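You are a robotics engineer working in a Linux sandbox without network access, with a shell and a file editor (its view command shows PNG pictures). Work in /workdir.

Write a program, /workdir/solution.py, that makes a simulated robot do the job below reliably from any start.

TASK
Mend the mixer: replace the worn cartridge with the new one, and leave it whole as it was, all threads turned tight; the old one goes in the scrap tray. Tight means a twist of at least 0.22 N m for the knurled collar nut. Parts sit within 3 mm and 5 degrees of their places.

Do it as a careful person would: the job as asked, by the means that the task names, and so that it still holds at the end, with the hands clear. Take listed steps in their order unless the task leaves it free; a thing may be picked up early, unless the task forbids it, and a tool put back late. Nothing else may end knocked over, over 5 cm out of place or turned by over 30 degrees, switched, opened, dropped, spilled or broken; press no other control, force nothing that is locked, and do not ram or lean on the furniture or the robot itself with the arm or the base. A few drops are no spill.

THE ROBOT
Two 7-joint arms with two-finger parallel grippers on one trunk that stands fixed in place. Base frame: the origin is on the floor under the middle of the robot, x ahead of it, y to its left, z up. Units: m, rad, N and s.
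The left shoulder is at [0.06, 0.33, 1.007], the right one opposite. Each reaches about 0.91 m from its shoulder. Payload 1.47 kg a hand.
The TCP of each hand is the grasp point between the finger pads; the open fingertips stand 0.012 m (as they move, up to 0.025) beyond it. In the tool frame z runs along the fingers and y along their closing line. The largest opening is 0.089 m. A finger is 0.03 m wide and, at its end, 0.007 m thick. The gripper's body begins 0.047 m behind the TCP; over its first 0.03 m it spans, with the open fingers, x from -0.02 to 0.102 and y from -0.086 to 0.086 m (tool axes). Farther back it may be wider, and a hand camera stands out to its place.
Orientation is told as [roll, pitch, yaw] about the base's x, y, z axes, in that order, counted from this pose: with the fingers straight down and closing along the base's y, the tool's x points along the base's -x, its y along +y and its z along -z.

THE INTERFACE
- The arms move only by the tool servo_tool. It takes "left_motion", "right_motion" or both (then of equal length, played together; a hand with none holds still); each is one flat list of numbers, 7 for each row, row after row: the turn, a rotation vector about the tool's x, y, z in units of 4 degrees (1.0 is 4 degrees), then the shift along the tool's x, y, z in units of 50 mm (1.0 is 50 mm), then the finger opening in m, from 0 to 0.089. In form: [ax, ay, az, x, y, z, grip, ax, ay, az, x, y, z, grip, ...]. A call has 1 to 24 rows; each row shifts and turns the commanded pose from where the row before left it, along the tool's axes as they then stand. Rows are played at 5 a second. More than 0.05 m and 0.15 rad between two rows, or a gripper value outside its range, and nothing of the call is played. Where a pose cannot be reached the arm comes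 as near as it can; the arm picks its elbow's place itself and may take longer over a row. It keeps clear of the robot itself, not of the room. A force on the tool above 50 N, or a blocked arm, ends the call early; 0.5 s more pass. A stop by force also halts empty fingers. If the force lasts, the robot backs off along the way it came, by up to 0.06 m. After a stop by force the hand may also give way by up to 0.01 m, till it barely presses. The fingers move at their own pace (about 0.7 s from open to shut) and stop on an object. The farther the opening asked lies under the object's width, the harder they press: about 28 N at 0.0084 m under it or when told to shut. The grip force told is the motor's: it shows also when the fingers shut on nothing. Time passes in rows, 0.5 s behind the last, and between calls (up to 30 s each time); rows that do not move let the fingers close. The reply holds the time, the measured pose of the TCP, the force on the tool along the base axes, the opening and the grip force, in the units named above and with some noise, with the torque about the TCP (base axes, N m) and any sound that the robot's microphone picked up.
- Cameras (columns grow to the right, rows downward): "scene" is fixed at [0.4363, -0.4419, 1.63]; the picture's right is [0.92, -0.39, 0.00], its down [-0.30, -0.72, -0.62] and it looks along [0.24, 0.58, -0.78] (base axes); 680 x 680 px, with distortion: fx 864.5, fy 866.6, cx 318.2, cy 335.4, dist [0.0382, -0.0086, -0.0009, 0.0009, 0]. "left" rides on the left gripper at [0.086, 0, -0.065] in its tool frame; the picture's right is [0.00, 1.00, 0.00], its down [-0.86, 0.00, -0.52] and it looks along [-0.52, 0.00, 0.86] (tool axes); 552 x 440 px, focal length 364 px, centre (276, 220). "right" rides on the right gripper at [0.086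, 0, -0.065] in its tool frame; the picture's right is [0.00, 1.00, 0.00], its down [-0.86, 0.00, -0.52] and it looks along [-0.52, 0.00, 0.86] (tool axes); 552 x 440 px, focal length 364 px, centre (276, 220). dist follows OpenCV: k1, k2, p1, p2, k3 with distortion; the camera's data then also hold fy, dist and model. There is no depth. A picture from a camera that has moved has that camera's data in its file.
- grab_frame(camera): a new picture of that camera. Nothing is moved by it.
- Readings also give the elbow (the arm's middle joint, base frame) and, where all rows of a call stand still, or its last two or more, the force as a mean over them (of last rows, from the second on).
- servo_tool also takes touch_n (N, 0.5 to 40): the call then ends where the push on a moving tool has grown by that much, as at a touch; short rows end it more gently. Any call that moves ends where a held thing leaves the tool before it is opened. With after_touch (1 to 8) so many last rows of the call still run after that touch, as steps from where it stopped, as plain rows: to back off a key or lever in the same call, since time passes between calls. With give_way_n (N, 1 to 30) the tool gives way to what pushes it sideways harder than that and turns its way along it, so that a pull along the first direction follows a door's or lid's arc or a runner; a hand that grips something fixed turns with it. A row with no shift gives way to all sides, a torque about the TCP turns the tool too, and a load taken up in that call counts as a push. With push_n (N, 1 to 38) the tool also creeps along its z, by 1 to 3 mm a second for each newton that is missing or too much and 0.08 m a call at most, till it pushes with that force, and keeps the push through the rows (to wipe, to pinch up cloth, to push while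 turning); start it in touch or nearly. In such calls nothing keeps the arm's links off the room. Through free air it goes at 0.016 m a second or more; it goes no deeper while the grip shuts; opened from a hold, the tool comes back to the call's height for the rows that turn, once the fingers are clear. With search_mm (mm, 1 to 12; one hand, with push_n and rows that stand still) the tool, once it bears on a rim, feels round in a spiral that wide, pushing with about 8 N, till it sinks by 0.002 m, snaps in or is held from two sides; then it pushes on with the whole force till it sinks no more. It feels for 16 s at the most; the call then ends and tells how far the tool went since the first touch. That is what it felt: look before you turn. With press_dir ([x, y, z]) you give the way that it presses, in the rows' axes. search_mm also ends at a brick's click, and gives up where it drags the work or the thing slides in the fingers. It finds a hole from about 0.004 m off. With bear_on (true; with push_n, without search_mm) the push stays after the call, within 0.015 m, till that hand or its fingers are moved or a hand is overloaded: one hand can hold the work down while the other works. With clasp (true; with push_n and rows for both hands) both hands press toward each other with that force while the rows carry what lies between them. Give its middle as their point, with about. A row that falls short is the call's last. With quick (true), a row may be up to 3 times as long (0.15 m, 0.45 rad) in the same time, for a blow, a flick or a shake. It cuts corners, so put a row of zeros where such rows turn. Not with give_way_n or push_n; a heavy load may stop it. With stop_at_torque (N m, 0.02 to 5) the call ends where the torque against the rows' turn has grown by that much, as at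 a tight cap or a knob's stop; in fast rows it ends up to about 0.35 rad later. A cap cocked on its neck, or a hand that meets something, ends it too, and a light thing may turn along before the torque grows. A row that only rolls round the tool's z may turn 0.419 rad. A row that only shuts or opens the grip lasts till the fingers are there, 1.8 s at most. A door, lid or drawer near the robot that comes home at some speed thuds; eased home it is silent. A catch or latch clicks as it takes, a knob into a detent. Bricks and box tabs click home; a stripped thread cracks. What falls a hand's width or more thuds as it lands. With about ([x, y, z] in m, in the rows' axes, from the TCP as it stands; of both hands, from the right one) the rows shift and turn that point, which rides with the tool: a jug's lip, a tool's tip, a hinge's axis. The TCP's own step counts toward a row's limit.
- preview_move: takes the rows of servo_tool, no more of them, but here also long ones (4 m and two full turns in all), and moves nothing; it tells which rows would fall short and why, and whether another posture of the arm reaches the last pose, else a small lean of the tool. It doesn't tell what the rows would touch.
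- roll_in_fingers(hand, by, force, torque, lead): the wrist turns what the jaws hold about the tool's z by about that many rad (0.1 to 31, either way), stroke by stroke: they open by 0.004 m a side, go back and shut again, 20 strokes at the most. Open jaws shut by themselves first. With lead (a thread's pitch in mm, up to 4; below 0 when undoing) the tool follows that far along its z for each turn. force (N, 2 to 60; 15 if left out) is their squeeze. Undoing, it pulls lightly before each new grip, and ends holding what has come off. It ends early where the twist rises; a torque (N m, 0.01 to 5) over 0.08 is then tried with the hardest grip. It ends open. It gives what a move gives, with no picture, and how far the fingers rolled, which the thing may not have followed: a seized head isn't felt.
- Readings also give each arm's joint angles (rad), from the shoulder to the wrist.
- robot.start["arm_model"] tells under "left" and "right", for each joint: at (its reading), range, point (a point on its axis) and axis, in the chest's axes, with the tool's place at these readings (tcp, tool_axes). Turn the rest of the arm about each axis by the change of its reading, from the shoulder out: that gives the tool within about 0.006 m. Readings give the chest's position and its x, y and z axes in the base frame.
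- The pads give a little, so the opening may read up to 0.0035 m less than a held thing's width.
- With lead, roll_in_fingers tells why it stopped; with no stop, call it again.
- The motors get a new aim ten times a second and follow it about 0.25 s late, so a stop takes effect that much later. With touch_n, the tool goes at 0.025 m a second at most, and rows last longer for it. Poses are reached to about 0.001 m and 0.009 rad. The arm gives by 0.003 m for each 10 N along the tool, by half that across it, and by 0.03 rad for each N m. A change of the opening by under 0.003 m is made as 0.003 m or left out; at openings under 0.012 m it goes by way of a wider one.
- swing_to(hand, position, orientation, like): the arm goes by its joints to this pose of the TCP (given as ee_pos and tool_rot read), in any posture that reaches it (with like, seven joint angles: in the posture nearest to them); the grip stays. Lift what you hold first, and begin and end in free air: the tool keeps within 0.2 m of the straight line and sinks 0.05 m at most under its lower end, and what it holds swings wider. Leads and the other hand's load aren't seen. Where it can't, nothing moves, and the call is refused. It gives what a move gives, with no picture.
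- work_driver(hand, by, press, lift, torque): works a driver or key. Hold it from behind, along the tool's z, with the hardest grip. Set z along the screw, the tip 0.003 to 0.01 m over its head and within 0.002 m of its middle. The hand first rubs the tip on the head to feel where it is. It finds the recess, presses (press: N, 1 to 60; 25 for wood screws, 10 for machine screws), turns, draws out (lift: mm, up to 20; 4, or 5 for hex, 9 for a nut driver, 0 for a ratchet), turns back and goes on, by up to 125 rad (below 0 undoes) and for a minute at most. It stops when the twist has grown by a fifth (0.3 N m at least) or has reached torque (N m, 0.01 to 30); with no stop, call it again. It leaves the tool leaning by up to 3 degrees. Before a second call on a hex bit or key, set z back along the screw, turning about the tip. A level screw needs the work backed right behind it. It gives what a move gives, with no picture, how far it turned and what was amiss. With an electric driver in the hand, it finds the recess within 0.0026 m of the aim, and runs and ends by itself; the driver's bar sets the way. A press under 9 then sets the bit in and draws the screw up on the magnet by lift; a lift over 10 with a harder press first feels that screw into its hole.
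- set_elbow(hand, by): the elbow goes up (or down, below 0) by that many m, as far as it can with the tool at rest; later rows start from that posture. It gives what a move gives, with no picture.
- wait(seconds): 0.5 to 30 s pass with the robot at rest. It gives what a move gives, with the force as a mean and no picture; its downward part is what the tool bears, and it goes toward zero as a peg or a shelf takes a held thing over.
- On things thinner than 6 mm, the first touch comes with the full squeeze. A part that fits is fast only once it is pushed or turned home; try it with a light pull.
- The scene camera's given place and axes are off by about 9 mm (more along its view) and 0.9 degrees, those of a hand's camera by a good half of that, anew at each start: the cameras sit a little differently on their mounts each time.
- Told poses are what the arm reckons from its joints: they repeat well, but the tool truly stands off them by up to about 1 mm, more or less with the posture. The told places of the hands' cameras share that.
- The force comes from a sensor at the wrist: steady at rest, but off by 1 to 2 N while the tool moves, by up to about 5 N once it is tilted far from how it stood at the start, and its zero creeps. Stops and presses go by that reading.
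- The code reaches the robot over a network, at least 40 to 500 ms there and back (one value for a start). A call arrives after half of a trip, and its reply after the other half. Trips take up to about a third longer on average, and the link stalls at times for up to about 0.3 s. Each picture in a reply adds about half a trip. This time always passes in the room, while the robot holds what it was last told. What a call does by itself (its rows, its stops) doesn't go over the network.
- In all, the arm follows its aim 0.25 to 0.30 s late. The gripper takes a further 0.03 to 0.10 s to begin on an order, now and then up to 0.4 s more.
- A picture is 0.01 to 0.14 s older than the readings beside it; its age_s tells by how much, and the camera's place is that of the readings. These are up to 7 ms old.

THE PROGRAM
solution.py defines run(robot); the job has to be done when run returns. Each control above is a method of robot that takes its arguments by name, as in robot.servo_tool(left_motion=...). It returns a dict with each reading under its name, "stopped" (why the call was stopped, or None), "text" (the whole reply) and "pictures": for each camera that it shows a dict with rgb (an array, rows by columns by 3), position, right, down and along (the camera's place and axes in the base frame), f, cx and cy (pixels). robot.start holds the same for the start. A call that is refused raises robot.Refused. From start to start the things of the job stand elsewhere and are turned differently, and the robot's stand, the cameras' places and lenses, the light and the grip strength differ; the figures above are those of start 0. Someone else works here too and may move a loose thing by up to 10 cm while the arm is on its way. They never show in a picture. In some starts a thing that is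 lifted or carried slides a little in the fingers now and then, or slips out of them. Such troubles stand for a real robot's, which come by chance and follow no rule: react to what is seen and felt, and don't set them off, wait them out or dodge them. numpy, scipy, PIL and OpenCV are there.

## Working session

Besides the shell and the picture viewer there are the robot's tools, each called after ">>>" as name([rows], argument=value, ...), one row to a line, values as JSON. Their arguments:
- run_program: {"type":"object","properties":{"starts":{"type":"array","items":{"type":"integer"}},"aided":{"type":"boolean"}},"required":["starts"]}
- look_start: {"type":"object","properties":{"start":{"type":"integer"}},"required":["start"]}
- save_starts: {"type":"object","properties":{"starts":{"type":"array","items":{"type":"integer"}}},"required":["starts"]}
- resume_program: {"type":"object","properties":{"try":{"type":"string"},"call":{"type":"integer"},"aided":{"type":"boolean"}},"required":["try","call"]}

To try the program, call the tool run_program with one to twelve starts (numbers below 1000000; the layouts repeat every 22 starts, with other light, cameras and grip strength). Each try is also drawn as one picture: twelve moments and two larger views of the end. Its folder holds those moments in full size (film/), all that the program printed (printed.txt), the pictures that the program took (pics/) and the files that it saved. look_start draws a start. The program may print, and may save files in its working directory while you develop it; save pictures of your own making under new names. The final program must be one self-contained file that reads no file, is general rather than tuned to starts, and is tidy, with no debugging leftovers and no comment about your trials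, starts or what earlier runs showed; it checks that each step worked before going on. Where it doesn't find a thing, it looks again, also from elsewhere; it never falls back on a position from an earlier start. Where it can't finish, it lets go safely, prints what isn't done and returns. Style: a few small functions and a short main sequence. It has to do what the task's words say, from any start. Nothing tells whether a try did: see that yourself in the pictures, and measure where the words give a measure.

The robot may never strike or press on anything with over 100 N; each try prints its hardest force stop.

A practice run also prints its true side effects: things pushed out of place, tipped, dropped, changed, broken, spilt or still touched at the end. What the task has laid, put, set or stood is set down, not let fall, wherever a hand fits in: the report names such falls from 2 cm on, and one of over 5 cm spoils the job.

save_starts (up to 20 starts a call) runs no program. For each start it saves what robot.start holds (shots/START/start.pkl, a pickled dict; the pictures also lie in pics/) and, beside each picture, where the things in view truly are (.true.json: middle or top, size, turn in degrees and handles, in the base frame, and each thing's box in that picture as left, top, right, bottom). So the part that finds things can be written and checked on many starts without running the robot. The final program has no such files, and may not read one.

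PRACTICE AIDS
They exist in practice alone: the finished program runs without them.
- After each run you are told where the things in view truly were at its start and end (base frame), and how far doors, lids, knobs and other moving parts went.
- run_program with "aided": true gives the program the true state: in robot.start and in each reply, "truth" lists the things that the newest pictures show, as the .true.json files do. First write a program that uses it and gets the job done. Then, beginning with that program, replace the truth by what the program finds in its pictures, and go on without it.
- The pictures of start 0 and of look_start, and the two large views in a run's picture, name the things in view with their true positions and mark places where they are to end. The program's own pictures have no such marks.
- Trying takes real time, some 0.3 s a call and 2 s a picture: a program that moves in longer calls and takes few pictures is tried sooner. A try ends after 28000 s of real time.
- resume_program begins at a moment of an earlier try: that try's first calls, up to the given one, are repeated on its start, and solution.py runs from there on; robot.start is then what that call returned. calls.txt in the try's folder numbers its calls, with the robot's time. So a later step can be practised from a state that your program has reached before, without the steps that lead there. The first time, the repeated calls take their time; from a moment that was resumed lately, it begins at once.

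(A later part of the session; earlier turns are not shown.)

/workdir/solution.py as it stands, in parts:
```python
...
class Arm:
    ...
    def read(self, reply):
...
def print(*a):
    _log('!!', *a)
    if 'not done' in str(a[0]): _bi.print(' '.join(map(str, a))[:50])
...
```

```bash
cd /workdir; cat src/f_skills.py
```

```text
# ---------------------------------------------------------------- finding things

WHOLE = (MIXER[:2] + MIXER[3:4] + BOARD[:1]
         + [barrel(0.0253, NUT.seat, NUT.seat + 0.0195, rims=LOW_RIM), barrel(0.024, LEVER.seat, LEVER.seat + 0.032, rims=NO_RIM),
            barrel(0.024, LEVER.seat + 0.032, LEVER.seat + 0.0355, 0.0212, TOP_RIM)])


def spot_mixer(views):
    """The mixer's rough frame from two views, by its granite slab and its outline, or None."""
    found = []
    for pixels in itertools.product(*(blobs(view.speckled(), 2) for view in views)):
        slab, miss = meeting_point(views, pixels)
        if miss < 0.03:
            guesses = [pose(slab - UP * depth) @ yawed(angle) for angle in circle(90) for depth in (-0.02, 0, 0.02, 0.045)]
            for view in views:
                _, T = max((match([WHOLE], T, view, 50) for T in guesses), key=lambda entry: entry[0])
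                for reach in (16, 8):
                    T = fit(WHOLE, T, [view], ([0.02, 0.02, 0.05], 0.02), reach)
                found.append((agreement(WHOLE, T, view), pose(T[:3, 3]) @ yawed(bearing(T[:3, 0]))))
    support, T = max(found, key=lambda entry: entry[0], default=(0, None))
    return T if support > SEEN else None


def survey(arm):
    """Find the mixer, learn how the arm's camera is mounted, and measure where the mixer stands."""
    bench, views = arm.bench, []
    for ahead, aside in [(0.6, -0.2), (0.6, 0.05), (0.55, -0.45), (0.4, -0.2), (0.7, -0.2)]:
        views.append(arm.look_at(arm.shoulder + [ahead, aside, -0.2], 0.42))
        views.append(arm.look_at(arm.shoulder + [ahead, aside, -0.2], 0.42, unlike=views[-1]))
        bench.tap = spot_mixer(views[-2:])
        if bench.tap is not None:
            break
    else:
        raise Setback('the mixer is nowhere to be seen')
    bench.places = {part: bench.seat(part) for part in (LEVER, NUT)}
    nut, out = apply(bench.tap, UP * (NUT.seat + 0.012)), bearing(bench.tap[:3, 3] - arm.shoulder)
    for heading, lean in [(-2.3, -0.55), (-0.9, 0.35), (0.9, 0.35)]:
        arm.travel(pose(nut, hand_axes(out + heading, lean)) @ pose(-CAMERA_AT - CAMERA_ALONG * 0.25))
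        views.append(arm.look())
    for heading in (2.36, 0.79, -0.79, -2.36):
        arm.travel(pose(nut + turn(UP * out) @ [-0.015, 0, 0.1], hand_axes(out + heading)))
        views.append(arm.look())
    arm.mount = calibrate(views)
    T = bench.tap
    for reach in (30, 16, 8):
        T = fit(WHOLE, T, views[-9:], ([1e-4, 1e-4, 0.05], 0.02), reach)
    T = fit(WHOLE[4:] + [SLAB], T, views[-4:], ([1e-4, 1e-4, 0.01], [0.002, 0.002, 1e-4]), 4)
    if np.median([agreement(WHOLE, T, view) for view in views[-9:]]) < SEEN:
        bench.tap = None
        raise Setback('the mixer could not be measured')
    bench.tap = T
    bench.places = {LEVER: bench.refit(LEVER, bench.seat(LEVER), views[-7:], 4)[0], NUT: bench.seat(NUT), WORN: bench.seat(WORN)}
    for part in (NEW, TRAY):
        sightings = [bench.refit(part, T, [view]) for view in views[-9:-4] for T in bench.candidates(part, view)[:1]]
        if sightings:
            bench.places[part] = max(sightings, key=lambda entry: entry[1])[0]
    bench.views = views


def sweep(bench, part):
    """Points to look at for a part: where it was last, then ever farther round it."""
    last = apply(bench.places[part], part.middle) if part in bench.places else bench.lost.get(part, apply(bench.tap, [-0.05, 0.2, 0.03]))
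    points = [apply(bench.tap, [x, y, 0.03]) for x in (-0.1, 0.07) for y in np.arange(-0.4, 0.6, 0.16)]
    return [last, last] + sorted(points, key=lambda point: np.linalg.norm(point - last))


def sighting(arm, part, first):
    """Look from further sides at what a first view suggests. Gives the best pose's support, that pose and the views."""
    bench, views = arm.bench, [first]
    guesses, T, support = bench.candidates(part, first), None, 0
    while guesses and support < SEEN and len(views) < 4:
        views.append(arm.look_at(apply(guesses[0], part.middle), 0.22, unlike=views[-1]))
        fits = bench.ranked(part, guesses, views)
        if fits[0][1] < SURE:
            fits = bench.ranked(part, [T for T, _ in fits[:2]] + bench.candidates(part, views[-1]), views)
        guesses, (T, support) = [T for T, support in fits[:3] if support > FAINT], fits[0]
    return support, T, views


def locate(arm, part):
    """Find a part in pictures from different sides, searching the bench if need be. Gives those views."""
    bench, first, best = arm.bench, None, (FAINT, None, None)
    for point in sweep(bench, part):
        try:
            first = arm.look_at(point, 0.27, unlike=first)
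            best = max(best, sighting(arm, part, first), key=lambda entry: entry[0])
        except Setback:
            if arm.hold:
                raise
        if best[0] > LIKELY:
            break
    _, T, views = best
    if T is None:
        bench.lose(part, sweep(bench, part)[0])
        raise OutOfReach(f'the {part.name} is nowhere to be seen')
    bench.note(part, T)
    return views


def check_place(arm, part, views):
    """Take one more picture to make sure that a part still lies where the views showed it."""
    bench, view = arm.bench, arm.look()
    expected = min(0.4 * bench.refit(part, bench.places[part], views, 4)[1], LIKELY)
    T, _ = bench.refit(part, bench.places[part], [*views, view], 6)
    if agreement(part.shape, T, view, bench.blockers(part)) < expected:
        raise Setback(f'the {part.name} is no longer where it was')
    bench.places[part] = T


def find(arm, part):
    """Locate a part, unless it still sits on the mixer untouched."""
    if part in arm.bench.untouched:
        arm.bench.untouched.remove(part)
        return ()
    return locate(arm, part)


def inspect(arm):
    """See how the held part sits in the fingers now. Gives its pose in the base frame."""
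    part, held, width = arm.hold
    if width == STEM_WIDTH:  # held by its stem, a cartridge is hidden by the fingers
        return arm.T @ held
    view, others, R = arm.look(), arm.bench.blockers(), arm.T[:3, :3]
    down, pivot = unit(-UP + R[:, 1] * R[2, 1]), arm.T @ pose(UP * (tip_reach(width) - 0.008))
    spread = ([0.01, 0.15, 0.01] if part is not LEVER else [0.05, 0.15, 0.1], [0.004, 0.001, 0.004], R)
    best, support = arm.T @ held, 0.0
    for swings in ([0], [-0.2, 0.2], [-0.4, 0.4, -0.7, 0.7]):
        for swing, slide in itertools.product(swings, np.arange(0, 0.016, 0.003)):
            guess = pose(down * slide) @ pivot @ pose(R=turn(Y * swing)) @ inverse(pivot) @ arm.T @ held
            T = fit(part.shape, guess, [view], spread, 10, others)
            score = agreement(part.shape, T, view, others, 0.25) - slide - 0.2 * tilt(inverse(arm.T @ held) @ T)
            if score > support:
                best, support = T, score
        if support > SURE:
            break
    if support > LIKELY:
        arm.hold = Hold(part, inverse(arm.T) @ best, width)
    return arm.T @ arm.hold.pose


# ---------------------------------------------------------------- taking and putting

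def placings(arm, hold, goals):
    """Hand poses that bring a part held like this to the goal poses, and their costs."""
    part, held, width = hold
    hands = np.array(goals) @ inverse(held)
    cost = np.full(len(hands), np.inf)
    ease = np.minimum(arm.ease(hands), arm.ease(raised(hands, 0.055)))
    fine = ease > 0
    if fine.any():
        tips, room = (arm.bench.clearance(hands[fine], balls, part) for balls in np.split(hand_balls(width + SPARE), [TIPS]))
        lean = np.arccos(np.clip(-hands[fine, 2, 2], -1, 1))
        cost[fine] = np.where((room > 0.006) & (tips > 0.0005), 0.5 * lean + 30 * (0.025 - room).clip(0) + 2 * (0.25 - ease[fine]).clip(0), np.inf)
    return hands, cost


def back_off(hand, level):
    """The pose back along the fingers from which a grasp is approached."""
    rise = level - apply(hand, UP * tip_reach(0))[2]
    return hand @ pose(-UP * np.clip(rise / max(-hand[2, 2], 0.3), 0.06, 0.11))


def choose_grasps(arm, part, T, goals, most=5):
    """The grasps, best first, with which the arm can take a part that lies at T and bring it to a goal."""
    bench = arm.bench
    grasps = [g for g in part.grasps if T[2] @ g.pose[:, 2] < -0.35 and abs(T[2] @ g.pose[:, 1]) < 0.5]
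    if not grasps or not goals:
        return []
    hands = T @ np.array([grasp.pose for grasp in grasps])
    befores = np.array([back_off(hand, bench.cruise_level()) for hand in hands])
    balls = np.array([np.r_[hand_balls(grasp.width + SPARE), hand_balls(grasp.width)[:TIPS]] for grasp in grasps])
    ease = np.min([arm.ease(poses) for poses in (hands, befores, raised(hands, 0.045))], axis=0)
    usable = (ease > 0) & (bench.clearance(hands, balls, without=part) > 0.001)
    costs = ([grasp.cost for grasp in grasps] + np.arccos(np.clip(-hands[:, 2, 2], -1, 1)) + 2 * np.abs(hands[:, 2, 1])
             + 2 * (0.25 - ease).clip(0) + 0.03 * np.abs(posture(arm.shoulder, hands)[1] - arm.roll)
             + sum(np.exp(-np.abs(hands - hand).max(axis=(1, 2)) / 0.25) for hand in arm.failed_grasps))
    ranked = []
    for i in [i for i in np.argsort(costs) if usable[i]]:
        if len(ranked) >= most and (most == 1 or costs[i] > ranked[most - 1][0] - 0.3):
            break
        cost = costs[i] + placings(arm, Hold(part, inverse(grasps[i].pose), grasps[i].width), goals)[1].min()
        room = bench.clearance(glide(befores[i], hands[i], count=5), balls[i], without=part).min() if np.isfinite(cost) else 0
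        if room > 0.001:
            ranked = sorted(ranked + [(cost + 30 * max(0.012 - room, 0), grasps[i])], key=lambda entry: entry[0])
    return [grasp for _, grasp in ranked[:most]]


def close_on(arm, width):
    """Shut the fingers on a thing and let the hand give way to it. Gives the shift that this took."""
    arm.rest()
    unloaded, before = arm.force, arm.T[:3, 3]
    arm.jaws(0)
    if not width - 0.004 < arm.gap < width + 0.005:
        found = arm.gap
        arm.jaws(width + SPARE)
        raise Setback(f'the fingers closed to {found * 1000:.0f} mm instead of {width * 1000:.0f} mm')
    for _ in range(3):
        arm.rest()
        push = arm.T[:3, 1] * ((arm.force - unloaded) @ arm.T[:3, 1])
        if np.linalg.norm(push) < 2:
            break
        arm.move(pose(push * 0.00022) @ arm.T)
    return arm.T[:3, 3] - before


def take(arm, part, goals, views=()):
    """Pick a part up from where it was last seen, in a way that suits one of the goal poses."""
    bench = arm.bench
    for grasp in choose_grasps(arm, part, bench.places[part], goals):
        before = back_off(bench.places[part] @ grasp.pose, bench.cruise_level())
        if arm.route(before) is not None:
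            break
    else:
        raise OutOfReach(f'the {part.name} cannot be taken as it lies')
    arm.travel(before)
    if views:
        check_place(arm, part, views)
    T = bench.places[part]
    arm.jaws(grasp.width + SPARE)
    hand = T @ grasp.pose
    arm.move(hand @ pose(-UP * 0.05))
    if arm.move(hand, step=0.005, touch_n=4) and np.linalg.norm(arm.T[:3, 3] - hand[:3, 3]) > 0.005:
        arm.failed_grasps.append(hand)
        arm.move(before)
        raise Setback(f'the fingers met something on their way to the {part.name}')
    arm.settle(pose(arm.T[:3, 2] * ((arm.T[:3, 3] - hand[:3, 3]) @ arm.T[:3, 2])) @ hand)
    try:
        close_on(arm, grasp.width)
    except Setback:
        arm.move(before)
        raise
    rise = part.clear_at + bench.tap[2, 3] - T[2, 3] if bench.on_axis(part) else 0
    held = inverse(arm.T) @ T
    del bench.places[part]
    arm.hold = Hold(part, pose(-Y * apply(held, apply(grasp.pose, UP * 0.015))[1]) @ held, grasp.width)
    lift(arm, max(rise, 0.02))


def lift(arm, rise):
    """Lift what the hand holds. A short first tug undoes a snap fit, but cannot carry the mixer off."""
    start, part, unloaded = arm.T, arm.hold.part, arm.force[2]
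    arm.move(raised(start, 0.007), step=0.001)
    arm.rest()
    if arm.force[2] > min(unloaded, 0) - 6 and any(not arm.move(raised(start, rise), step=0.004, touch_n=pull) for pull in (7, 11)):
        return
    arm.move(start, step=0.002, touch_n=25)
    release(arm)
    raise Setback(f'the {part.name} does not lift off')


def release(arm):
    """Open the fingers and draw the hand back along them."""
    part, held, width = arm.hold
    arm.hold = None
    arm.bench.places[part] = arm.T @ held
    arm.jaws(width + SPARE)
    top = (apply(held, part.corners)[:, 2]).min()
    arm.move(arm.T @ pose(-UP * np.clip(tip_reach(width) - top + 0.012, 0.03, 0.065)), step=0.015)


def hover(arm, goals, above):
    """Carry the held part to just over the best of the goal poses, and set it straight there. Gives that goal."""
    inspect(arm)
    hands, costs = placings(arm, arm.hold, goals)
    costs += 0.05 * np.abs(posture(arm.shoulder, hands)[1] - arm.roll)
    for i in [i for i in np.argsort(costs) if np.isfinite(costs[i])][:6]:
        if arm.route(raised(hands[i], above + 0.012)) is not None:
            break
    else:
        raise Setback(f'the {arm.hold.part.name} cannot be brought to its place as it is held')
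    arm.travel(raised(hands[i], above + 0.012))
    over = raised(goals[i], above)
    for _ in range(3):
        T = inspect(arm)
        if arm.move(over @ inverse(arm.hold.pose), step=0.005, touch_n=6):
            arm.move(raised(arm.T, 0.02))
            raise Setback(f'the {arm.hold.part.name} met something over its place')
        arm.settle(over @ inverse(arm.hold.pose))
        if np.linalg.norm((T - over)[:2, 3]) < 0.003 and tilt(inverse(T) @ over) < 0.06:
            break
    return goals[i]


def set_down(arm, goals):
    """Put the held part down gently at one of the goal poses."""
    part = arm.hold.part
    goal = hover(arm, goals, 0.03)
    over = arm.T
    touched = arm.move(raised(over, -0.042), step=0.003, touch_n=2.5)
    if not touched or (inspect(arm) - goal)[2, 3] > 0.015:
        arm.move(over)
        arm.bench.taken.append(goal[:3, 3])
        raise Setback(f'the {part.name} does not come to rest there')
    release(arm)


def parking(arm, part, rests):
    """Poses in which a part may wait on a free piece of the table, beside the board."""
    bench = arm.bench
    spots = apply(bench.tap, [[x, y * arm.sign, 0] for y in (0.36, 0.41, 0.46) for x in (-0.06, -0.01, 0.04)])
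    others = [(p.shape, T) for p, T in bench.places.items() if p is not part] + [(NUT.shape, pose(spot)) for spot in bench.taken]
    room = distance(others, spots + UP * 0.01).clip(0, 0.09)
    reach = posture(arm.shoulder, np.array([pose(spot + UP * 0.06, hand_axes(0)) for spot in spots]))[0].clip(None, 0.15)
    spot = spots[np.argmax(room + 0.3 * reach - 0.0003 * np.arange(len(spots)))]
    return [pose(spot) @ yawed(angle) @ rest[0] for rest in rests for angle in circle(24)]


def spun(part, poses):
    """These poses and all that differ from them only by a turn of a round part about its axis."""
    return [T @ yawed(spin) for T in poses for spin in (part.spins if abs(T[2, 2]) < 0.9 else [0])]


def next_stop(arm, part, goals):
    """The goals if the part can be brought there as it lies; else the poses on the table that lead on to them."""
    for _ in range(4):
        if choose_grasps(arm, part, arm.bench.places[part], goals, most=1):
            return goals
        goals = spun(part, [T for T in parking(arm, part, part.rests)[::2] if choose_grasps(arm, part, T, goals, most=1)])
    raise OutOfReach(f'the {part.name} cannot be taken as it lies')


def fetch(arm, part, goals, views):
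    """Pick up a part that was just located. If it lies awkwardly for the goals, lay it down other ways first."""
    for _ in range(5):
        stops = next_stop(arm, part, goals)
        take(arm, part, stops, views)
        if stops is goals:
            return
        set_down(arm, stops)
        views = locate(arm, part)
    raise Setback(f'the {part.name} does not stay as it is laid')


def lay_aside(arm):
    """Free the hand: park what it holds, upright if it can, or failing that lower it where it is."""
    for kinds in (1, None):
        with contextlib.suppress(Setback):
            if arm.hold:
                part = arm.hold.part
                set_down(arm, spun(part, parking(arm, part, part.rests[:kinds])))
    if arm.hold:
        arm.lower()
        release(arm)


def right_lever(arm, views):
    """Right the lever after it has tipped over: set down leaning, it settles on its foot. Gives new views of it."""
    leaning = parking(arm, LEVER, [[LEVER.resting(turn(X * lean))] for lean in (-0.5, 0.5)])
    fetch(arm, LEVER, leaning, views)
    set_down(arm, leaning)
    return locate(arm, LEVER)


def hand_over(arm, part):
    """Lay a part in front of the board, where both arms reach."""
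    tap = arm.bench.tap
    spots = [pose(apply(tap, [-0.115, y - tap[1, 3], 0])) for y in (0.0, -0.08, 0.08)]
    spot = max(spots, key=lambda T: distance(arm.bench.bodies(part)[2:], T[None, :3, 3]).clip(0, 0.08)[0])
    goals = [spot @ yawed(angle) @ rest[0] for rest in part.rests for angle in circle(12)]
    goals = spun(part, [T for T in goals if np.ptp(apply(T, part.corners)[:, 0]) < 0.085])
    lay_aside(arm)
    fetch(arm, part, goals, locate(arm, part))
    set_down(arm, goals)


def seats(bench, part):
    """The poses on the mixer at which the fingers can let a part go."""
    return [bench.seat(part, spin, part.let_go_at) for spin in part.spins]


def insert(arm):
    """Lower the held part onto the mixer's axis till it is in, feeling for the way if it meets a rim, and let go."""
    bench, part = arm.bench, arm.hold.part
    above = part.clear_at - part.seat - part.let_go_at
    hover(arm, seats(bench, part), above)
    arm.move(raised(arm.T, -above - part.let_go_at - 0.004), step=0.003, touch_n=4)
    for limit in (part.let_go_at + 0.0035, part.in_at):
        if bench.above_seat(part, inspect(arm)) < limit:
            return release(arm)
        arm.rest(push_n=8, search_mm=5, press_dir=(-arm.T[2, :3]).tolist())
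    if bench.above_seat(part, inspect(arm)) < part.in_at:
        return release(arm)
    lift(arm, above)
    raise Setback(f'the {part.name} does not go in')
```

```bash
cd /workdir; cat src/g_job.py; cat dev/hook.py
```

```text
# ---------------------------------------------------------------- the job

STROKE, PULL, RESTART_TURN = 5.0, 0.005, 0.36
STROKE_RISE = PITCH * STROKE / (2 * np.pi)
SNUG_TORQUE, FINAL_TORQUE = 0.17, 0.38


def over_axis(arm, z, roll):
    """The upright hand pose on the mixer's axis, at a height over the table and with this roll of the wrist."""
    return pose(apply(arm.bench.tap, UP * z), hand_axes(bearing(arm.bench.tap[:3, 3] - arm.shoulder) - roll))


def reach_round(arm, tips, width, roll):
    """Bring the open fingers down round the mixer's column, so that shut their tips are at the height tips."""
    hand = over_axis(arm, tips + tip_reach(width), roll)
    arm.travel(over_axis(arm, STEM_TOP + 0.048, roll))
    arm.jaws(width + SPARE)
    arm.settle(pose([*hand[:2, 3], arm.T[2, 3]], hand[:3, :3]))
    if arm.move(hand, step=0.005, touch_n=4) and arm.T[2, 3] > hand[2, 3] + 0.004:
        leave_column(arm)
        raise Setback('the fingers met something on the mixer')


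def leave_column(arm):
    arm.move(raised(arm.T, arm.bench.tap[2, 3] + LEVER_TOP + 0.045 - arm.T[2, 3]), step=0.02)


def grip_nut(arm, above, roll):
    """Turn the open hand to this roll and take hold of the nut anew. The grip also shows where the axis is."""
    arm.jaws(NUT_WIDTH + SPARE)
    hand = over_axis(arm, NUT.seat + above + 0.003 + tip_reach(NUT_WIDTH), roll)
    if abs(roll - posture(arm.shoulder, arm.T)[1]) > 0.1:
        arm.spin(roll - posture(arm.shoulder, arm.T)[1])
    arm.settle(hand)
    close_on(arm, NUT_WIDTH)
    across = arm.T[:3, 1] * [1, 1, 0]
    arm.bench.tap = pose(0.5 * across * ((arm.T - hand)[:3, 3] @ across)) @ arm.bench.tap


def comes_off(arm):
    """Try the gripped thing with a light pull."""
    arm.rest()
    start, before = arm.T, arm.force[2]
    held_back = arm.move(raised(start, PULL), step=0.001, touch_n=4)
    if not held_back:
        arm.rest()
    return not held_back and arm.T[2, 3] - start[2, 3] > PULL / 2 and arm.force[2] > before - 3 and arm.force[2] > -8


def run_off(arm):
    """Turn the nut back till a light pull lifts it off its thread. Gives the angle that this took."""
    above = float(np.clip(arm.bench.above_seat(NUT), 0, 0.007))
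    for strokes in range(1, 13):
        grip_nut(arm, above, STROKE / 2)
        arm.spin(-STROKE, advance=-STROKE_RISE)
        above = min(above + STROKE_RISE, 0.008)
        arm.bench.places[NUT] = arm.bench.seat(NUT, above=above)
        if above > 0.005 and comes_off(arm):
            return strokes * STROKE
    arm.jaws(NUT_WIDTH + SPARE)
    leave_column(arm)
    raise Setback('the collar nut does not come off')


def unscrew(arm):
    """Take the nut off its thread; the hand ends up holding it clear of the stem."""
    bench = arm.bench
    above = float(np.clip(bench.above_seat(NUT), 0, 0.007))
    reach_round(arm, NUT.seat + above + 0.003, NUT_WIDTH, STROKE / 2 - np.pi / 2)
    grip_nut(arm, above, STROKE / 2 - np.pi / 2)
    run_off(arm)
    T = raised(bench.places.pop(NUT), PULL)
    arm.hold = Hold(NUT, inverse(arm.T) @ T, NUT_WIDTH)
    lift(arm, NUT.clear_at - NUT.seat - bench.above_seat(NUT, T))


def twist_home(arm):
    """Turn the gripped nut on in small steps till it resists with the final torque. False if it never does."""
    for _ in range(45):
        arm.spin(0.02 if arm.torque[2] < 0.25 else 0.01)
        if arm.torque[2] > FINAL_TORQUE:
            return True
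    return False


def run_on(arm):
    """Turn the nut down its thread and on to the final torque. False if it never gets there."""
    for strokes in range(12):
        grip_nut(arm, 0.001, -STROKE / 2)
        is_near = arm.bench.above_seat(NUT) - strokes * STROKE_RISE < 0.004
        if arm.spin(STROKE, step=0.1 if is_near else 0.25, push_n=4, stop_at_torque=SNUG_TORQUE):
            grip_nut(arm, 0.001, min(posture(arm.shoulder, arm.T)[1], STROKE / 2 - 1.6))
            if twist_home(arm):
                arm.bench.places[NUT] = arm.bench.seat(NUT)
                return True
    return False


def is_seated(arm):
    """Ease the nut back a little and home again. One that bears on its seat drags; one that has only caught runs free."""
    arm.spin(-0.17, step=0.02)
    drag = []
    for _ in range(3):
        arm.spin(-0.008)
        drag.append(-arm.torque[2])
    return np.mean(drag) > 0.08 and twist_home(arm)


def screw_on(arm):
    """Screw the nut on till it is tight; if it catches, start it anew a little further round. True if it ends tight."""
    reach_round(arm, NUT.seat + 0.004, NUT_WIDTH, -STROKE / 2 + np.pi / 2)
    grip_nut(arm, 0.001, -STROKE / 2 + np.pi / 2)
    is_tight = False
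    for _ in range(5):
        is_home = run_on(arm)
        is_tight = is_home and is_seated(arm)
        if is_tight or not is_home:
            break
        arm.spin(run_off(arm) % (np.pi / 3) + RESTART_TURN, step=0.2)
        arm.move(raised(arm.T, -PULL - 0.002), step=0.001, touch_n=3)
    arm.jaws(NUT_WIDTH + SPARE)
    leave_column(arm)
    return is_tight


def key_in(arm):
    """Turn the cartridge in the bore till its pins drop into their holes, then set its stem square to the mixer."""
    bench = arm.bench
    reach_round(arm, NEW.seat + 0.046, NECK_WIDTH, -2.0)
    close_on(arm, NECK_WIDTH)
    stopped = arm.spin(4.0, step=0.06, push_n=4, stop_at_torque=0.12)
    arm.jaws(0.04)
    square = [roll for roll in bearing(bench.tap[:3, 3] - arm.shoulder) - bearing(bench.tap[:3, 0]) + np.arange(-4, 5) * np.pi / 2]
    roll = min(square, key=lambda roll: abs(roll - np.clip(arm.roll, -1.5, 1.5)))
    hand = over_axis(arm, NEW.seat + 0.06 + tip_reach(0), roll)
    arm.move(raised(arm.T, hand[2, 3] - arm.T[2, 3]))
    arm.spin(roll - posture(arm.shoulder, arm.T)[1] + 1e-3)
    arm.settle(hand)
    try:
        if not stopped:
            raise Setback('the pins of the new cartridge find no holes')
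        close_on(arm, STEM_WIDTH)
        arm.jaws(0.03)
    finally:
        leave_column(arm)
    bench.places[NEW] = bench.seat(NEW)


def touch_top(arm, expected, gap):
    """Set the fingertips, this far apart, down on the mixer's column. Gives how much higher than expected they meet it."""
    roll = np.clip(posture(arm.shoulder, arm.T)[1], -2.5, 2.5)
    if np.linalg.norm((arm.T - arm.bench.tap)[:2, 3]) > 0.004 or tilt(arm.T) < np.pi - 0.05:
        arm.travel(over_axis(arm, LEVER_TOP + 0.06, roll))
    over = over_axis(arm, expected + tip_reach(gap) + 0.016, roll)
    arm.move(over, step=0.015)
    arm.jaws(gap)
    arm.settle(over)
    arm.move(raised(over, -0.028), step=0.002, touch_n=3)
    return arm.T[2, 3] - over[2, 3] + 0.016


def gauge_height(arm):
    """Correct the mixer's height, and the camera's with it, by a touch on the lever."""
    bench = arm.bench
    error = touch_top(arm, LEVER_TOP, 0.016)
    leave_column(arm)
    if abs(error) > 0.008:
        raise Setback('the lever is not where it was seen')
    bench.tap, bench.places = raised(bench.tap, error), {part: raised(T, error) for part, T in bench.places.items()}
    arm.mount[4:] -= error * CAMERA_ALONG[::2]
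    for view in bench.views:
        view.remount(arm.mount)


def press_home(arm):
    """Press on the lever's hub from above till it snaps onto the stem."""
    touch_top(arm, LEVER_TOP, 0.016)
    for push in (25, 36):
        if not lever_is_fast(arm):
            arm.rest(10, push_n=push)
    leave_column(arm)
    if not lever_is_fast(arm):
        raise Setback('the lever does not snap home')


def sits_too_high(arm, expected, gap, margin):
    higher = touch_top(arm, expected, gap)
    leave_column(arm)
    if higher < -0.004:
        raise Setback('a part is missing on the mixer')
    return higher > margin


def lever_is_fast(arm):
    return arm.heard.rfind('snap') > arm.heard.rfind('pop')


@contextlib.contextmanager
def helped(arm, part):
    """If a part turns out to lie beyond this arm's reach, have the other arm bring it nearer for the next try."""
    try:
        yield
    except OutOfReach:
        arm.withdraw()
        attempt(hand_over, arm.partner, part, tries=3)
        attempt(clear_away, arm.partner)
        raise


def take_off(left, part):
    """Take the lever or the nut off the mixer and park it."""
    bench = left.bench
    lay_aside(left)
    with contextlib.suppress(OutOfReach):
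        views = find(left, part)
    if not bench.on_axis(part):
        return
    if part is NUT and bench.above_seat(NUT) < NUT.in_at:
        unscrew(left)
    else:
        take(left, part, parking(left, part, part.rests[:1]), views)
    set_down(left, parking(left, part, part.rests[:1]))


def calibrate_right(right):
    """Learn how the right camera is mounted, from views of the mixer that overlap with the known ones."""
    tap = right.bench.tap
    views = [right.look_at(apply(tap, [0, -0.05, 0.05]), 0.3)]
    for y, far in (-0.1, 0.2), (0, 0.25):
        views.append(right.look_at(apply(tap, [0.03, y, 0.05]), far, unlike=views[-1]))
    right.mount = calibrate(views, right.bench.views)


def in_tray(bench):
    x, y, z = apply(inverse(bench.places[TRAY]) @ bench.places[WORN], WORN.middle)
    return max(abs(x), abs(y)) < 0.04 and z < 0.046


def tray_places(bench):
    floor = pose(apply(bench.places[TRAY], UP * 0.004))
    return spun(WORN, [floor @ yawed(angle) @ rest[0] for rest in WORN.rests[:2] for angle in circle(24)])


def scrap_worn(right):
    """Draw the worn cartridge out and stand or lay it in the tray."""
    bench = right.bench
    lay_aside(right)
    locate(right, TRAY)
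    with helped(right, WORN):
        views = find(right, WORN)
        if in_tray(bench) and not choose_grasps(right, WORN, bench.places[WORN], tray_places(bench), most=1):
            return
        fetch(right, WORN, tray_places(bench), views)
    hover(right, tray_places(bench), 0.05)
    bench.places[TRAY], support = bench.refit(TRAY, bench.places[TRAY], [right.look()])
    if support < LIKELY:
        locate(right, TRAY)
    set_down(right, tray_places(bench))
    views = locate(right, WORN)
    if not in_tray(bench) or max(bench.refit(TRAY, bench.places[TRAY], [view])[1] for view in views) < LIKELY:
        raise Setback('the worn cartridge is not in the tray')


def check_bore(left):
    """Feel for a cartridge's stem, to make sure that the mixer is empty."""
    is_empty = touch_top(left, STEM_TOP, 0.0) < -0.008
    leave_column(left)
    if not is_empty:
        raise Setback('there is still a cartridge in the mixer')


def is_on(bench, part):
    """Whether the part was last seen sitting straight on the mixer."""
    T = inverse(bench.tap) @ bench.places[part]
    is_straight = tilt(T) < 0.11 and (part is not LEVER or abs(bearing(T[:3, 0])) < 0.06)
    return bench.on_axis(part) and bench.above_seat(part) < part.in_at and is_straight


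def put_on(left, part):
    """Fetch a part and set it on the mixer, unless it is there already."""
    lay_aside(left)
    with helped(left, part):
        views = locate(left, part)
        if is_on(left.bench, part):
            return
        if part is LEVER and tilt(left.bench.places[part]) > 0.7:
            views = right_lever(left, views)
        fetch(left, part, seats(left.bench, part), views)
    insert(left)


def fit_new(left):
    put_on(left, NEW)
    key_in(left)
    if sits_too_high(left, STEM_TOP, 0.0, 0.002):
        raise Setback('the new cartridge does not sit down')


def fit_nut(left):
    put_on(left, NUT)
    if not screw_on(left) or sits_too_high(left, NUT_TOP, 0.031, 0.003):
        unscrew(left)
        raise Setback('the collar nut did not run true on its thread and was taken off again')


def check_lever(left):
    locate(left, LEVER)
    if not is_on(left.bench, LEVER):
        raise Setback('the lever does not sit as it did')


def fit_lever(left):
    put_on(left, LEVER)
    check_lever(left)
    press_home(left)
    check_lever(left)


def attempt(step, *arguments, tries=10):
    """Try a step till it works; a vain search counts as three tries. False if it never does."""
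    while tries > 0:
        try:
            step(*arguments)
            return True
        except Setback as setback:
            print(setback)
            tries -= 3 if isinstance(setback, OutOfReach) else 1
    return False


def clear_away(arm):
    """Set down whatever the hand still holds, and draw the arm back."""
    lay_aside(arm)
    arm.withdraw()


def run(robot):
    bench = Bench(free_above=robot.start['chest position'][2])
    left, right = Arm(robot, 'left', bench), Arm(robot, 'right', bench)
    left.partner, right.partner = right, left
    steps = [('bringing the right arm up', right.unfold), ('bringing the left arm up', left.unfold),
             ('finding the mixer', survey, left), ('gauging its height', gauge_height, left),
             ('taking the lever off', take_off, left, LEVER),
             ('unscrewing the collar nut', take_off, left, NUT),
             ('drawing the left arm back', clear_away, left),
             ('looking with the right hand', calibrate_right, right),
             ('scrapping the worn cartridge', scrap_worn, right),
             ('drawing the right arm back', clear_away, right),
             ('making sure that the mixer is empty', check_bore, left),
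             ('fitting the new cartridge', fit_new, left),
             ('tightening the collar nut', fit_nut, left),
             ('refitting the lever', fit_lever, left)]
    undone, can_go_on = [], True
    for name, step, *arguments in steps:
        if not (can_go_on and attempt(step, *arguments)):
            undone.append(name)
            can_go_on = can_go_on and step is scrap_worn and not bench.on_axis(WORN)
    for arm in (left, right):
        attempt(clear_away, arm)
    if undone:
        print('not done:', ', '.join(undone))

# ---- development logging
import pickle as _pk, time as _tm, functools as _ft, traceback as _tb, builtins as _bi
np.set_printoptions(precision=4, suppress=True, linewidth=220)
_F = open('log.txt', 'w'); _TR = {}; _S = []; _ST = {'t': 0, 'depth': 0, 'robot': None, 'bench': None}
_KEY = {'lever': 'tap lever', 'collar nut': 'knurled collar nut', 'new cartridge': 'new cartridge', 'worn cartridge': 'worn cartridge', 'scrap tray': 'scrap tray'}
def _log(*a): _bi.print(f"{_ST['t']:.0f}", *a, file=_F, flush=True)
def print(*a):
    _log('!!', *a)
    if 'not done' in str(a[0]): _bi.print(' '.join(map(str, a))[:50])
def _err(part, T):
    t = _TR.get(_KEY[part.name])
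    if not t: return f'{apply(T, part.middle).round(3)} tilt {np.degrees(tilt(T)):.0f}'
    return f"{part.name[:6]} true {t['centre']} y{t['yaw']:.0f} t{t['tilt']} err {((apply(T, part.middle) - t['centre']) * 1000).round(1)} y{np.degrees(bearing(T[:3, 0])) - 90:.0f} t{np.degrees(tilt(T)):.0f}"
_read = Arm.read
def _read2(self, reply):
    _read(self, reply); _ST['t'] = reply['t']; _ST['bench'] = self.bench; self.reply = reply
    for t in reply.get('truth') or []: _TR[t['name']] = t
    odd = [f'{k}: {v}'[:170] for k, v in reply.items() if any(w in k for w in ('sound', 'out of reach', 'heard')) and v != 'row 1']
    if reply.get('stopped') and not any(w in reply['stopped'] for w in ('force on the tool changed', 'torque grew', 'it sank')): odd.append(reply['stopped'][:150])
    if odd: _log('   ~', *odd, reply[self.side + '_joint angles'] if 'heard' not in reply else '')
Arm.read = _read2
def _look(self):
    self.rest(1)
    r = self.robot.grab_frame(camera=self.side); p = r['pictures'][self.side]
    for t in r.get('truth') or []: _TR[t['name']] = t
    b = self.bench
    _S.append(dict(p, tcp=self.T[:3, 3], R=self.T[:3, :3], gap=self.gap, side=self.side, truth=list(_TR.values()), t=_ST['t'], mount=self.mount, tag=_tb.extract_stack()[-2].name + ':' + _tb.extract_stack()[-3].name,
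                   tap=b.tap, places={k.name: v for k, v in b.places.items()}, hold=self.hold and (self.hold.part.name, self.hold.pose, self.hold.width)))
    return View(p, self.mount, [(fingers(self.gap), self.T)])
Arm.look = _look
def _hand(a): return f"{a.side[0]} p{a.T[:3,3]} lean{np.degrees(np.arccos(-np.clip(a.T[2,2],-1,1))):.0f} roll{a.roll:.2f}/{posture(a.shoulder,a.T)[1]:.2f} g{a.gap:.4f}"
def _wrap(name, after):
    if name not in globals(): return
    f = globals()[name]
    @_ft.wraps(f)
    def g(*a, **k):
        c0 = _tm.process_time(); r = f(*a, **k)
        _log(f'{name}[{len(_S) - 1}]', after(r, *a), f'cpu{_tm.process_time() - c0:.1f}' if _tm.process_time() - c0 > 2 else '')
        return r
    globals()[name] = g
_wrap('survey', lambda r, a: f"tap {a.bench.tap[:3,3]} {np.degrees(bearing(a.bench.tap[:3,0])):.1f} mount {(a.mount*1000).round(1)} {[p.name for p in a.bench.places]}")
_wrap('locate', lambda r, a, p, *_: _err(p, a.bench.places[p]) + f" sup {[round(float(agreement(p.shape, a.bench.places[p], v, a.bench.blockers(p))), 2) for v in r]}")
_wrap('inspect', lambda r, a: _err(a.hold.part, r) + f" in hand {(1000*apply(a.hold.pose, a.hold.part.middle)).round(1)} sup {agreement(a.hold.part.shape, r, View(_S[-1], a.mount, [(fingers(a.gap), a.T)]), a.bench.blockers()):.2f}")
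_wrap('take', lambda r, a, p, *_: _hand(a))
_wrap('release', lambda r, a, *_: _hand(a))
_wrap('grip_nut', lambda r, a, *_: f"tap {a.bench.tap[:2,3]} " + str([_TR.get('knurled collar nut', {}).get(k) for k in ('centre', 'yaw', 'tilt')]))
_wrap('is_seated', lambda r, a, *_: f'{r} {a.torque[2]:.2f} ' + str(_TR.get('knurled collar nut', {}).get('yaw')))
_wrap('twist_home', lambda r, a, *_: f'{r} {a.torque[2]:.2f} ' + str(_TR.get('knurled collar nut', {}).get('yaw')))
_wrap('tighten', lambda r, a: f"{r} " + str([_TR.get('knurled collar nut', {}).get(k) for k in ('centre', 'yaw', 'tilt')]))
_wrap('measure', lambda r, a, p, *_: f"{np.round(r, 4)} " + _err(p, a.bench.places[p]))
_wrap('press_home', lambda r, a: str([_TR.get('tap lever', {}).get(k) for k in ('centre', 'yaw', 'tilt')]))
_wrap('touch_top', lambda r, a, e, g: f'{e} {r*1000:.1f} tapz {a.bench.tap[2,3]:.4f} abs {(r+a.bench.tap[2,3]-0.74)*1000:.1f}')
_wrap('key_in', lambda r, a: str([_TR.get('new cartridge', {}).get(k) for k in ('centre', 'yaw', 'tilt')]))
_rest = Arm.rest
def _rest2(self, rows=3, **o):
    t = _ST['t']; r = _rest(self, rows, **o)
    if 'search_mm' in o: _log('   search', f"{_ST['t']-t:.0f}s", self.reply.get('the left tool went since the first touch'), (self.reply['stopped'] or '')[28:80])
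    return r
Arm.rest = _rest2
_run = run
def run(robot):
    try: _run(robot)
    except Exception:
        _log(*[f"{f.name}:{f.lineno}" for f in _tb.extract_tb(__import__("sys").exc_info()[2]) if f.name != "g"], _tb.format_exc().splitlines()[-1]); _bi.print(_tb.format_exc().splitlines()[-1])
    finally:
        _log('END cpu', round(_tm.process_time())); _pk.dump(({}, _S), open('shots.pkl', 'wb'))
_travel = Arm.travel
def _travel2(self, goal):
    q = self.joints; _travel(self, goal)
    if _VERBOSE > 1: _log('   q', self.side[0], self.joints.round(2), 'ease', round(float(posture(self.shoulder, self.T)[0]), 2))
Arm.travel = _travel2
_VERBOSE = 1
```

```bash
cd /workdir; cp -r src src_v5; dev/build final; python3 - <<'E'
import ast,re,collections
s=open('solution.py').read(); t=ast.parse(s)
uses=collections.Counter()
for n in ast.walk(t):
    if isinstance(n,ast.Name) and isinstance(n.ctx,ast.Load): uses[n.id]+=1
    if isinstance(n,ast.Attribute) and isinstance(n.ctx,ast.Load): uses[n.attr]+=1
defs=set()
for n in ast.walk(t):
    if isinstance(n,(ast.FunctionDef,ast.ClassDef)): defs.add(n.name)
    if isinstance(n,ast.Name) and isinstance(n.ctx,ast.Store): defs.add(n.id)
    if isinstance(n,ast.Attribute) and isinstance(n.ctx,ast.Store): defs.add(n.attr)
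    if isinstance(n,ast.arg): defs.add(n.arg)
print('unused',sorted(d for d in defs if not uses[d]))
L=s.splitlines()
print('>120:',sum(len(l)>120 for l in L),'>130:',sum(len(l)>130 for l in L),'>140',sum(len(l)>140 for l in L))
f=[(n.end_lineno-n.lineno+1,n.name) for n in ast.walk(t) if isinstance(n,ast.FunctionDef)]
print(len(f),sorted(f)[::-1][:14])
E
cat dev/ed.py; python3 -c "import black" 2>&1; python3 -c "import pyflakes" 2>&1; python3 -V
```

```text
1690 solution.py
unused ['_', '__init__', 'run']
>120: 45 >130: 10 >140 5
166 [(34, 'survey'), (31, 'take'), (27, 'calibrate'), (26, 'fit'), (25, 'run'), (23, 'choose_grasps'), (21, 'key_in'), (21, 'inspect'), (21, 'hover'), (21, 'guesses'), (20, 'look_at'), (18, 'scrap_worn'), (18, 'locate'), (17, 'posture')]
def sub(f, old, new, count=1):
    p = '/workdir/src/' + [n for n in __import__('os').listdir('/workdir/src') if n.startswith(f)][0]
    s = open(p).read()
    assert s.count(old) >= 1, ('missing', old[:60])
    assert count == 0 or s.count(old) == count, ('ambiguous', old[:60], s.count(old))
    open(p, 'w').write(s.replace(old, new))
def between(f, start, end, new):
    p = '/workdir/src/' + [n for n in __import__('os').listdir('/workdir/src') if n.startswith(f)][0]
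    s = open(p).read(); i = s.index(start); j = s.index(end, i + 1) if end else len(s)
    open(p, 'w').write(s[:i] + new + s[j:])
Traceback (most recent call last):
  File "<string>", line 1, in <module>
    import black
ModuleNotFoundError: No module named 'black'
Traceback (most recent call last):
  File "<string>", line 1, in <module>
    import pyflakes
ModuleNotFoundError: No module named 'pyflakes'
Python 3.13.15
```

```bash
cd /workdir; awk 'length>120{print FILENAME":"FNR": "length}' src/*.py | cut -d/ -f2 | tr '\n' ' '; echo; ls dev; cat dev/nuts; cat runs/048_start117/calls.txt | wc -l; tail -1 runs/048_start1*/log.txt | grep END | tr '\n' ';'
```

```text
a_geometry.py:88: 123 a_geometry.py:92: 123 a_geometry.py:108: 123 a_geometry.py:125: 123 b_shapes.py:46: 126 b_shapes.py:47: 121 b_shapes.py:121: 129 b_shapes.py:148: 133 b_shapes.py:149: 130 b_shapes.py:158: 151 b_shapes.py:159: 127 b_shapes.py:168: 124 b_shapes.py:180: 124 c_vision.py:161: 125 c_vision.py:181: 125 c_vision.py:194: 128 d_scene.py:28: 122 d_scene.py:54: 135 d_scene.py:78: 126 d_scene.py:79: 127 d_scene.py:115: 141 e_arm.py:8: 125 e_arm.py:23: 141 e_arm.py:64: 122 e_arm.py:96: 122 e_arm.py:155: 121 e_arm.py:171: 129 e_arm.py:172: 122 e_arm.py:213: 146 e_arm.py:214: 124 e_arm.py:217: 122 f_skills.py:5: 130 f_skills.py:15: 123 f_skills.py:53: 129 f_skills.py:63: 137 f_skills.py:152: 125 f_skills.py:154: 147 f_skills.py:183: 126 f_skills.py:245: 132 f_skills.py:302: 129 f_skills.py:304: 121 f_skills.py:319: 122 g_job.py:101: 122 g_job.py:134: 131 g_job.py:151: 123 
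build
d2.py
data.py
drop.py
drop2.py
drops
e1.py
e10.py
e11.py
e12.py
e13.py
e14.py
e2.py
e3.py
e4.py
e5.py
e6.py
e7.py
e8.py
e9.py
ed.py
ev.py
hook.py
i1.py
i2.py
i3.py
i4.py
i5.py
i6.py
lg
lib.py
lib2.py
log.py
mkset.py
mont.py
nut.py
nuts
p1.py
p2.py
s1.py
s2.py
s3.py
s4.py
v1.py
v2.py
v3.py
v4.py
v5.py
v6.py
v7.py
v8.py
v9.py
vis.py
window.py
x1.py
x2.py
x3.py
#!/bin/bash
for d in /workdir/runs/$1*; do echo -n "$(basename $d): "; grep -h "grip_nut\|twist_home\[\|is_seated\[\|key_in\|want\|!!" $d/log.txt | sed 's/.*key_in.*/KEY/; s/.*grip_nut.*, 0\.\([0-9]*\)\], \(-\?[0-9]*\)\.0, \([0-9]*\).*/\2/; s/.*\[[0-9]*\] \(T\|F\)[a-z]* \([-0-9.]*\) \(-\?[0-9]*\)\.0.*/\1(\2)\3/; s/^[0-9]* !! \(.*\)/<\1>/' | tr '\n' ' ' | sed 's/-90 -90 -16. 12. [45]. -2. -[0-9]* //' ; echo; done
633tail: option used in invalid context -- 1
```

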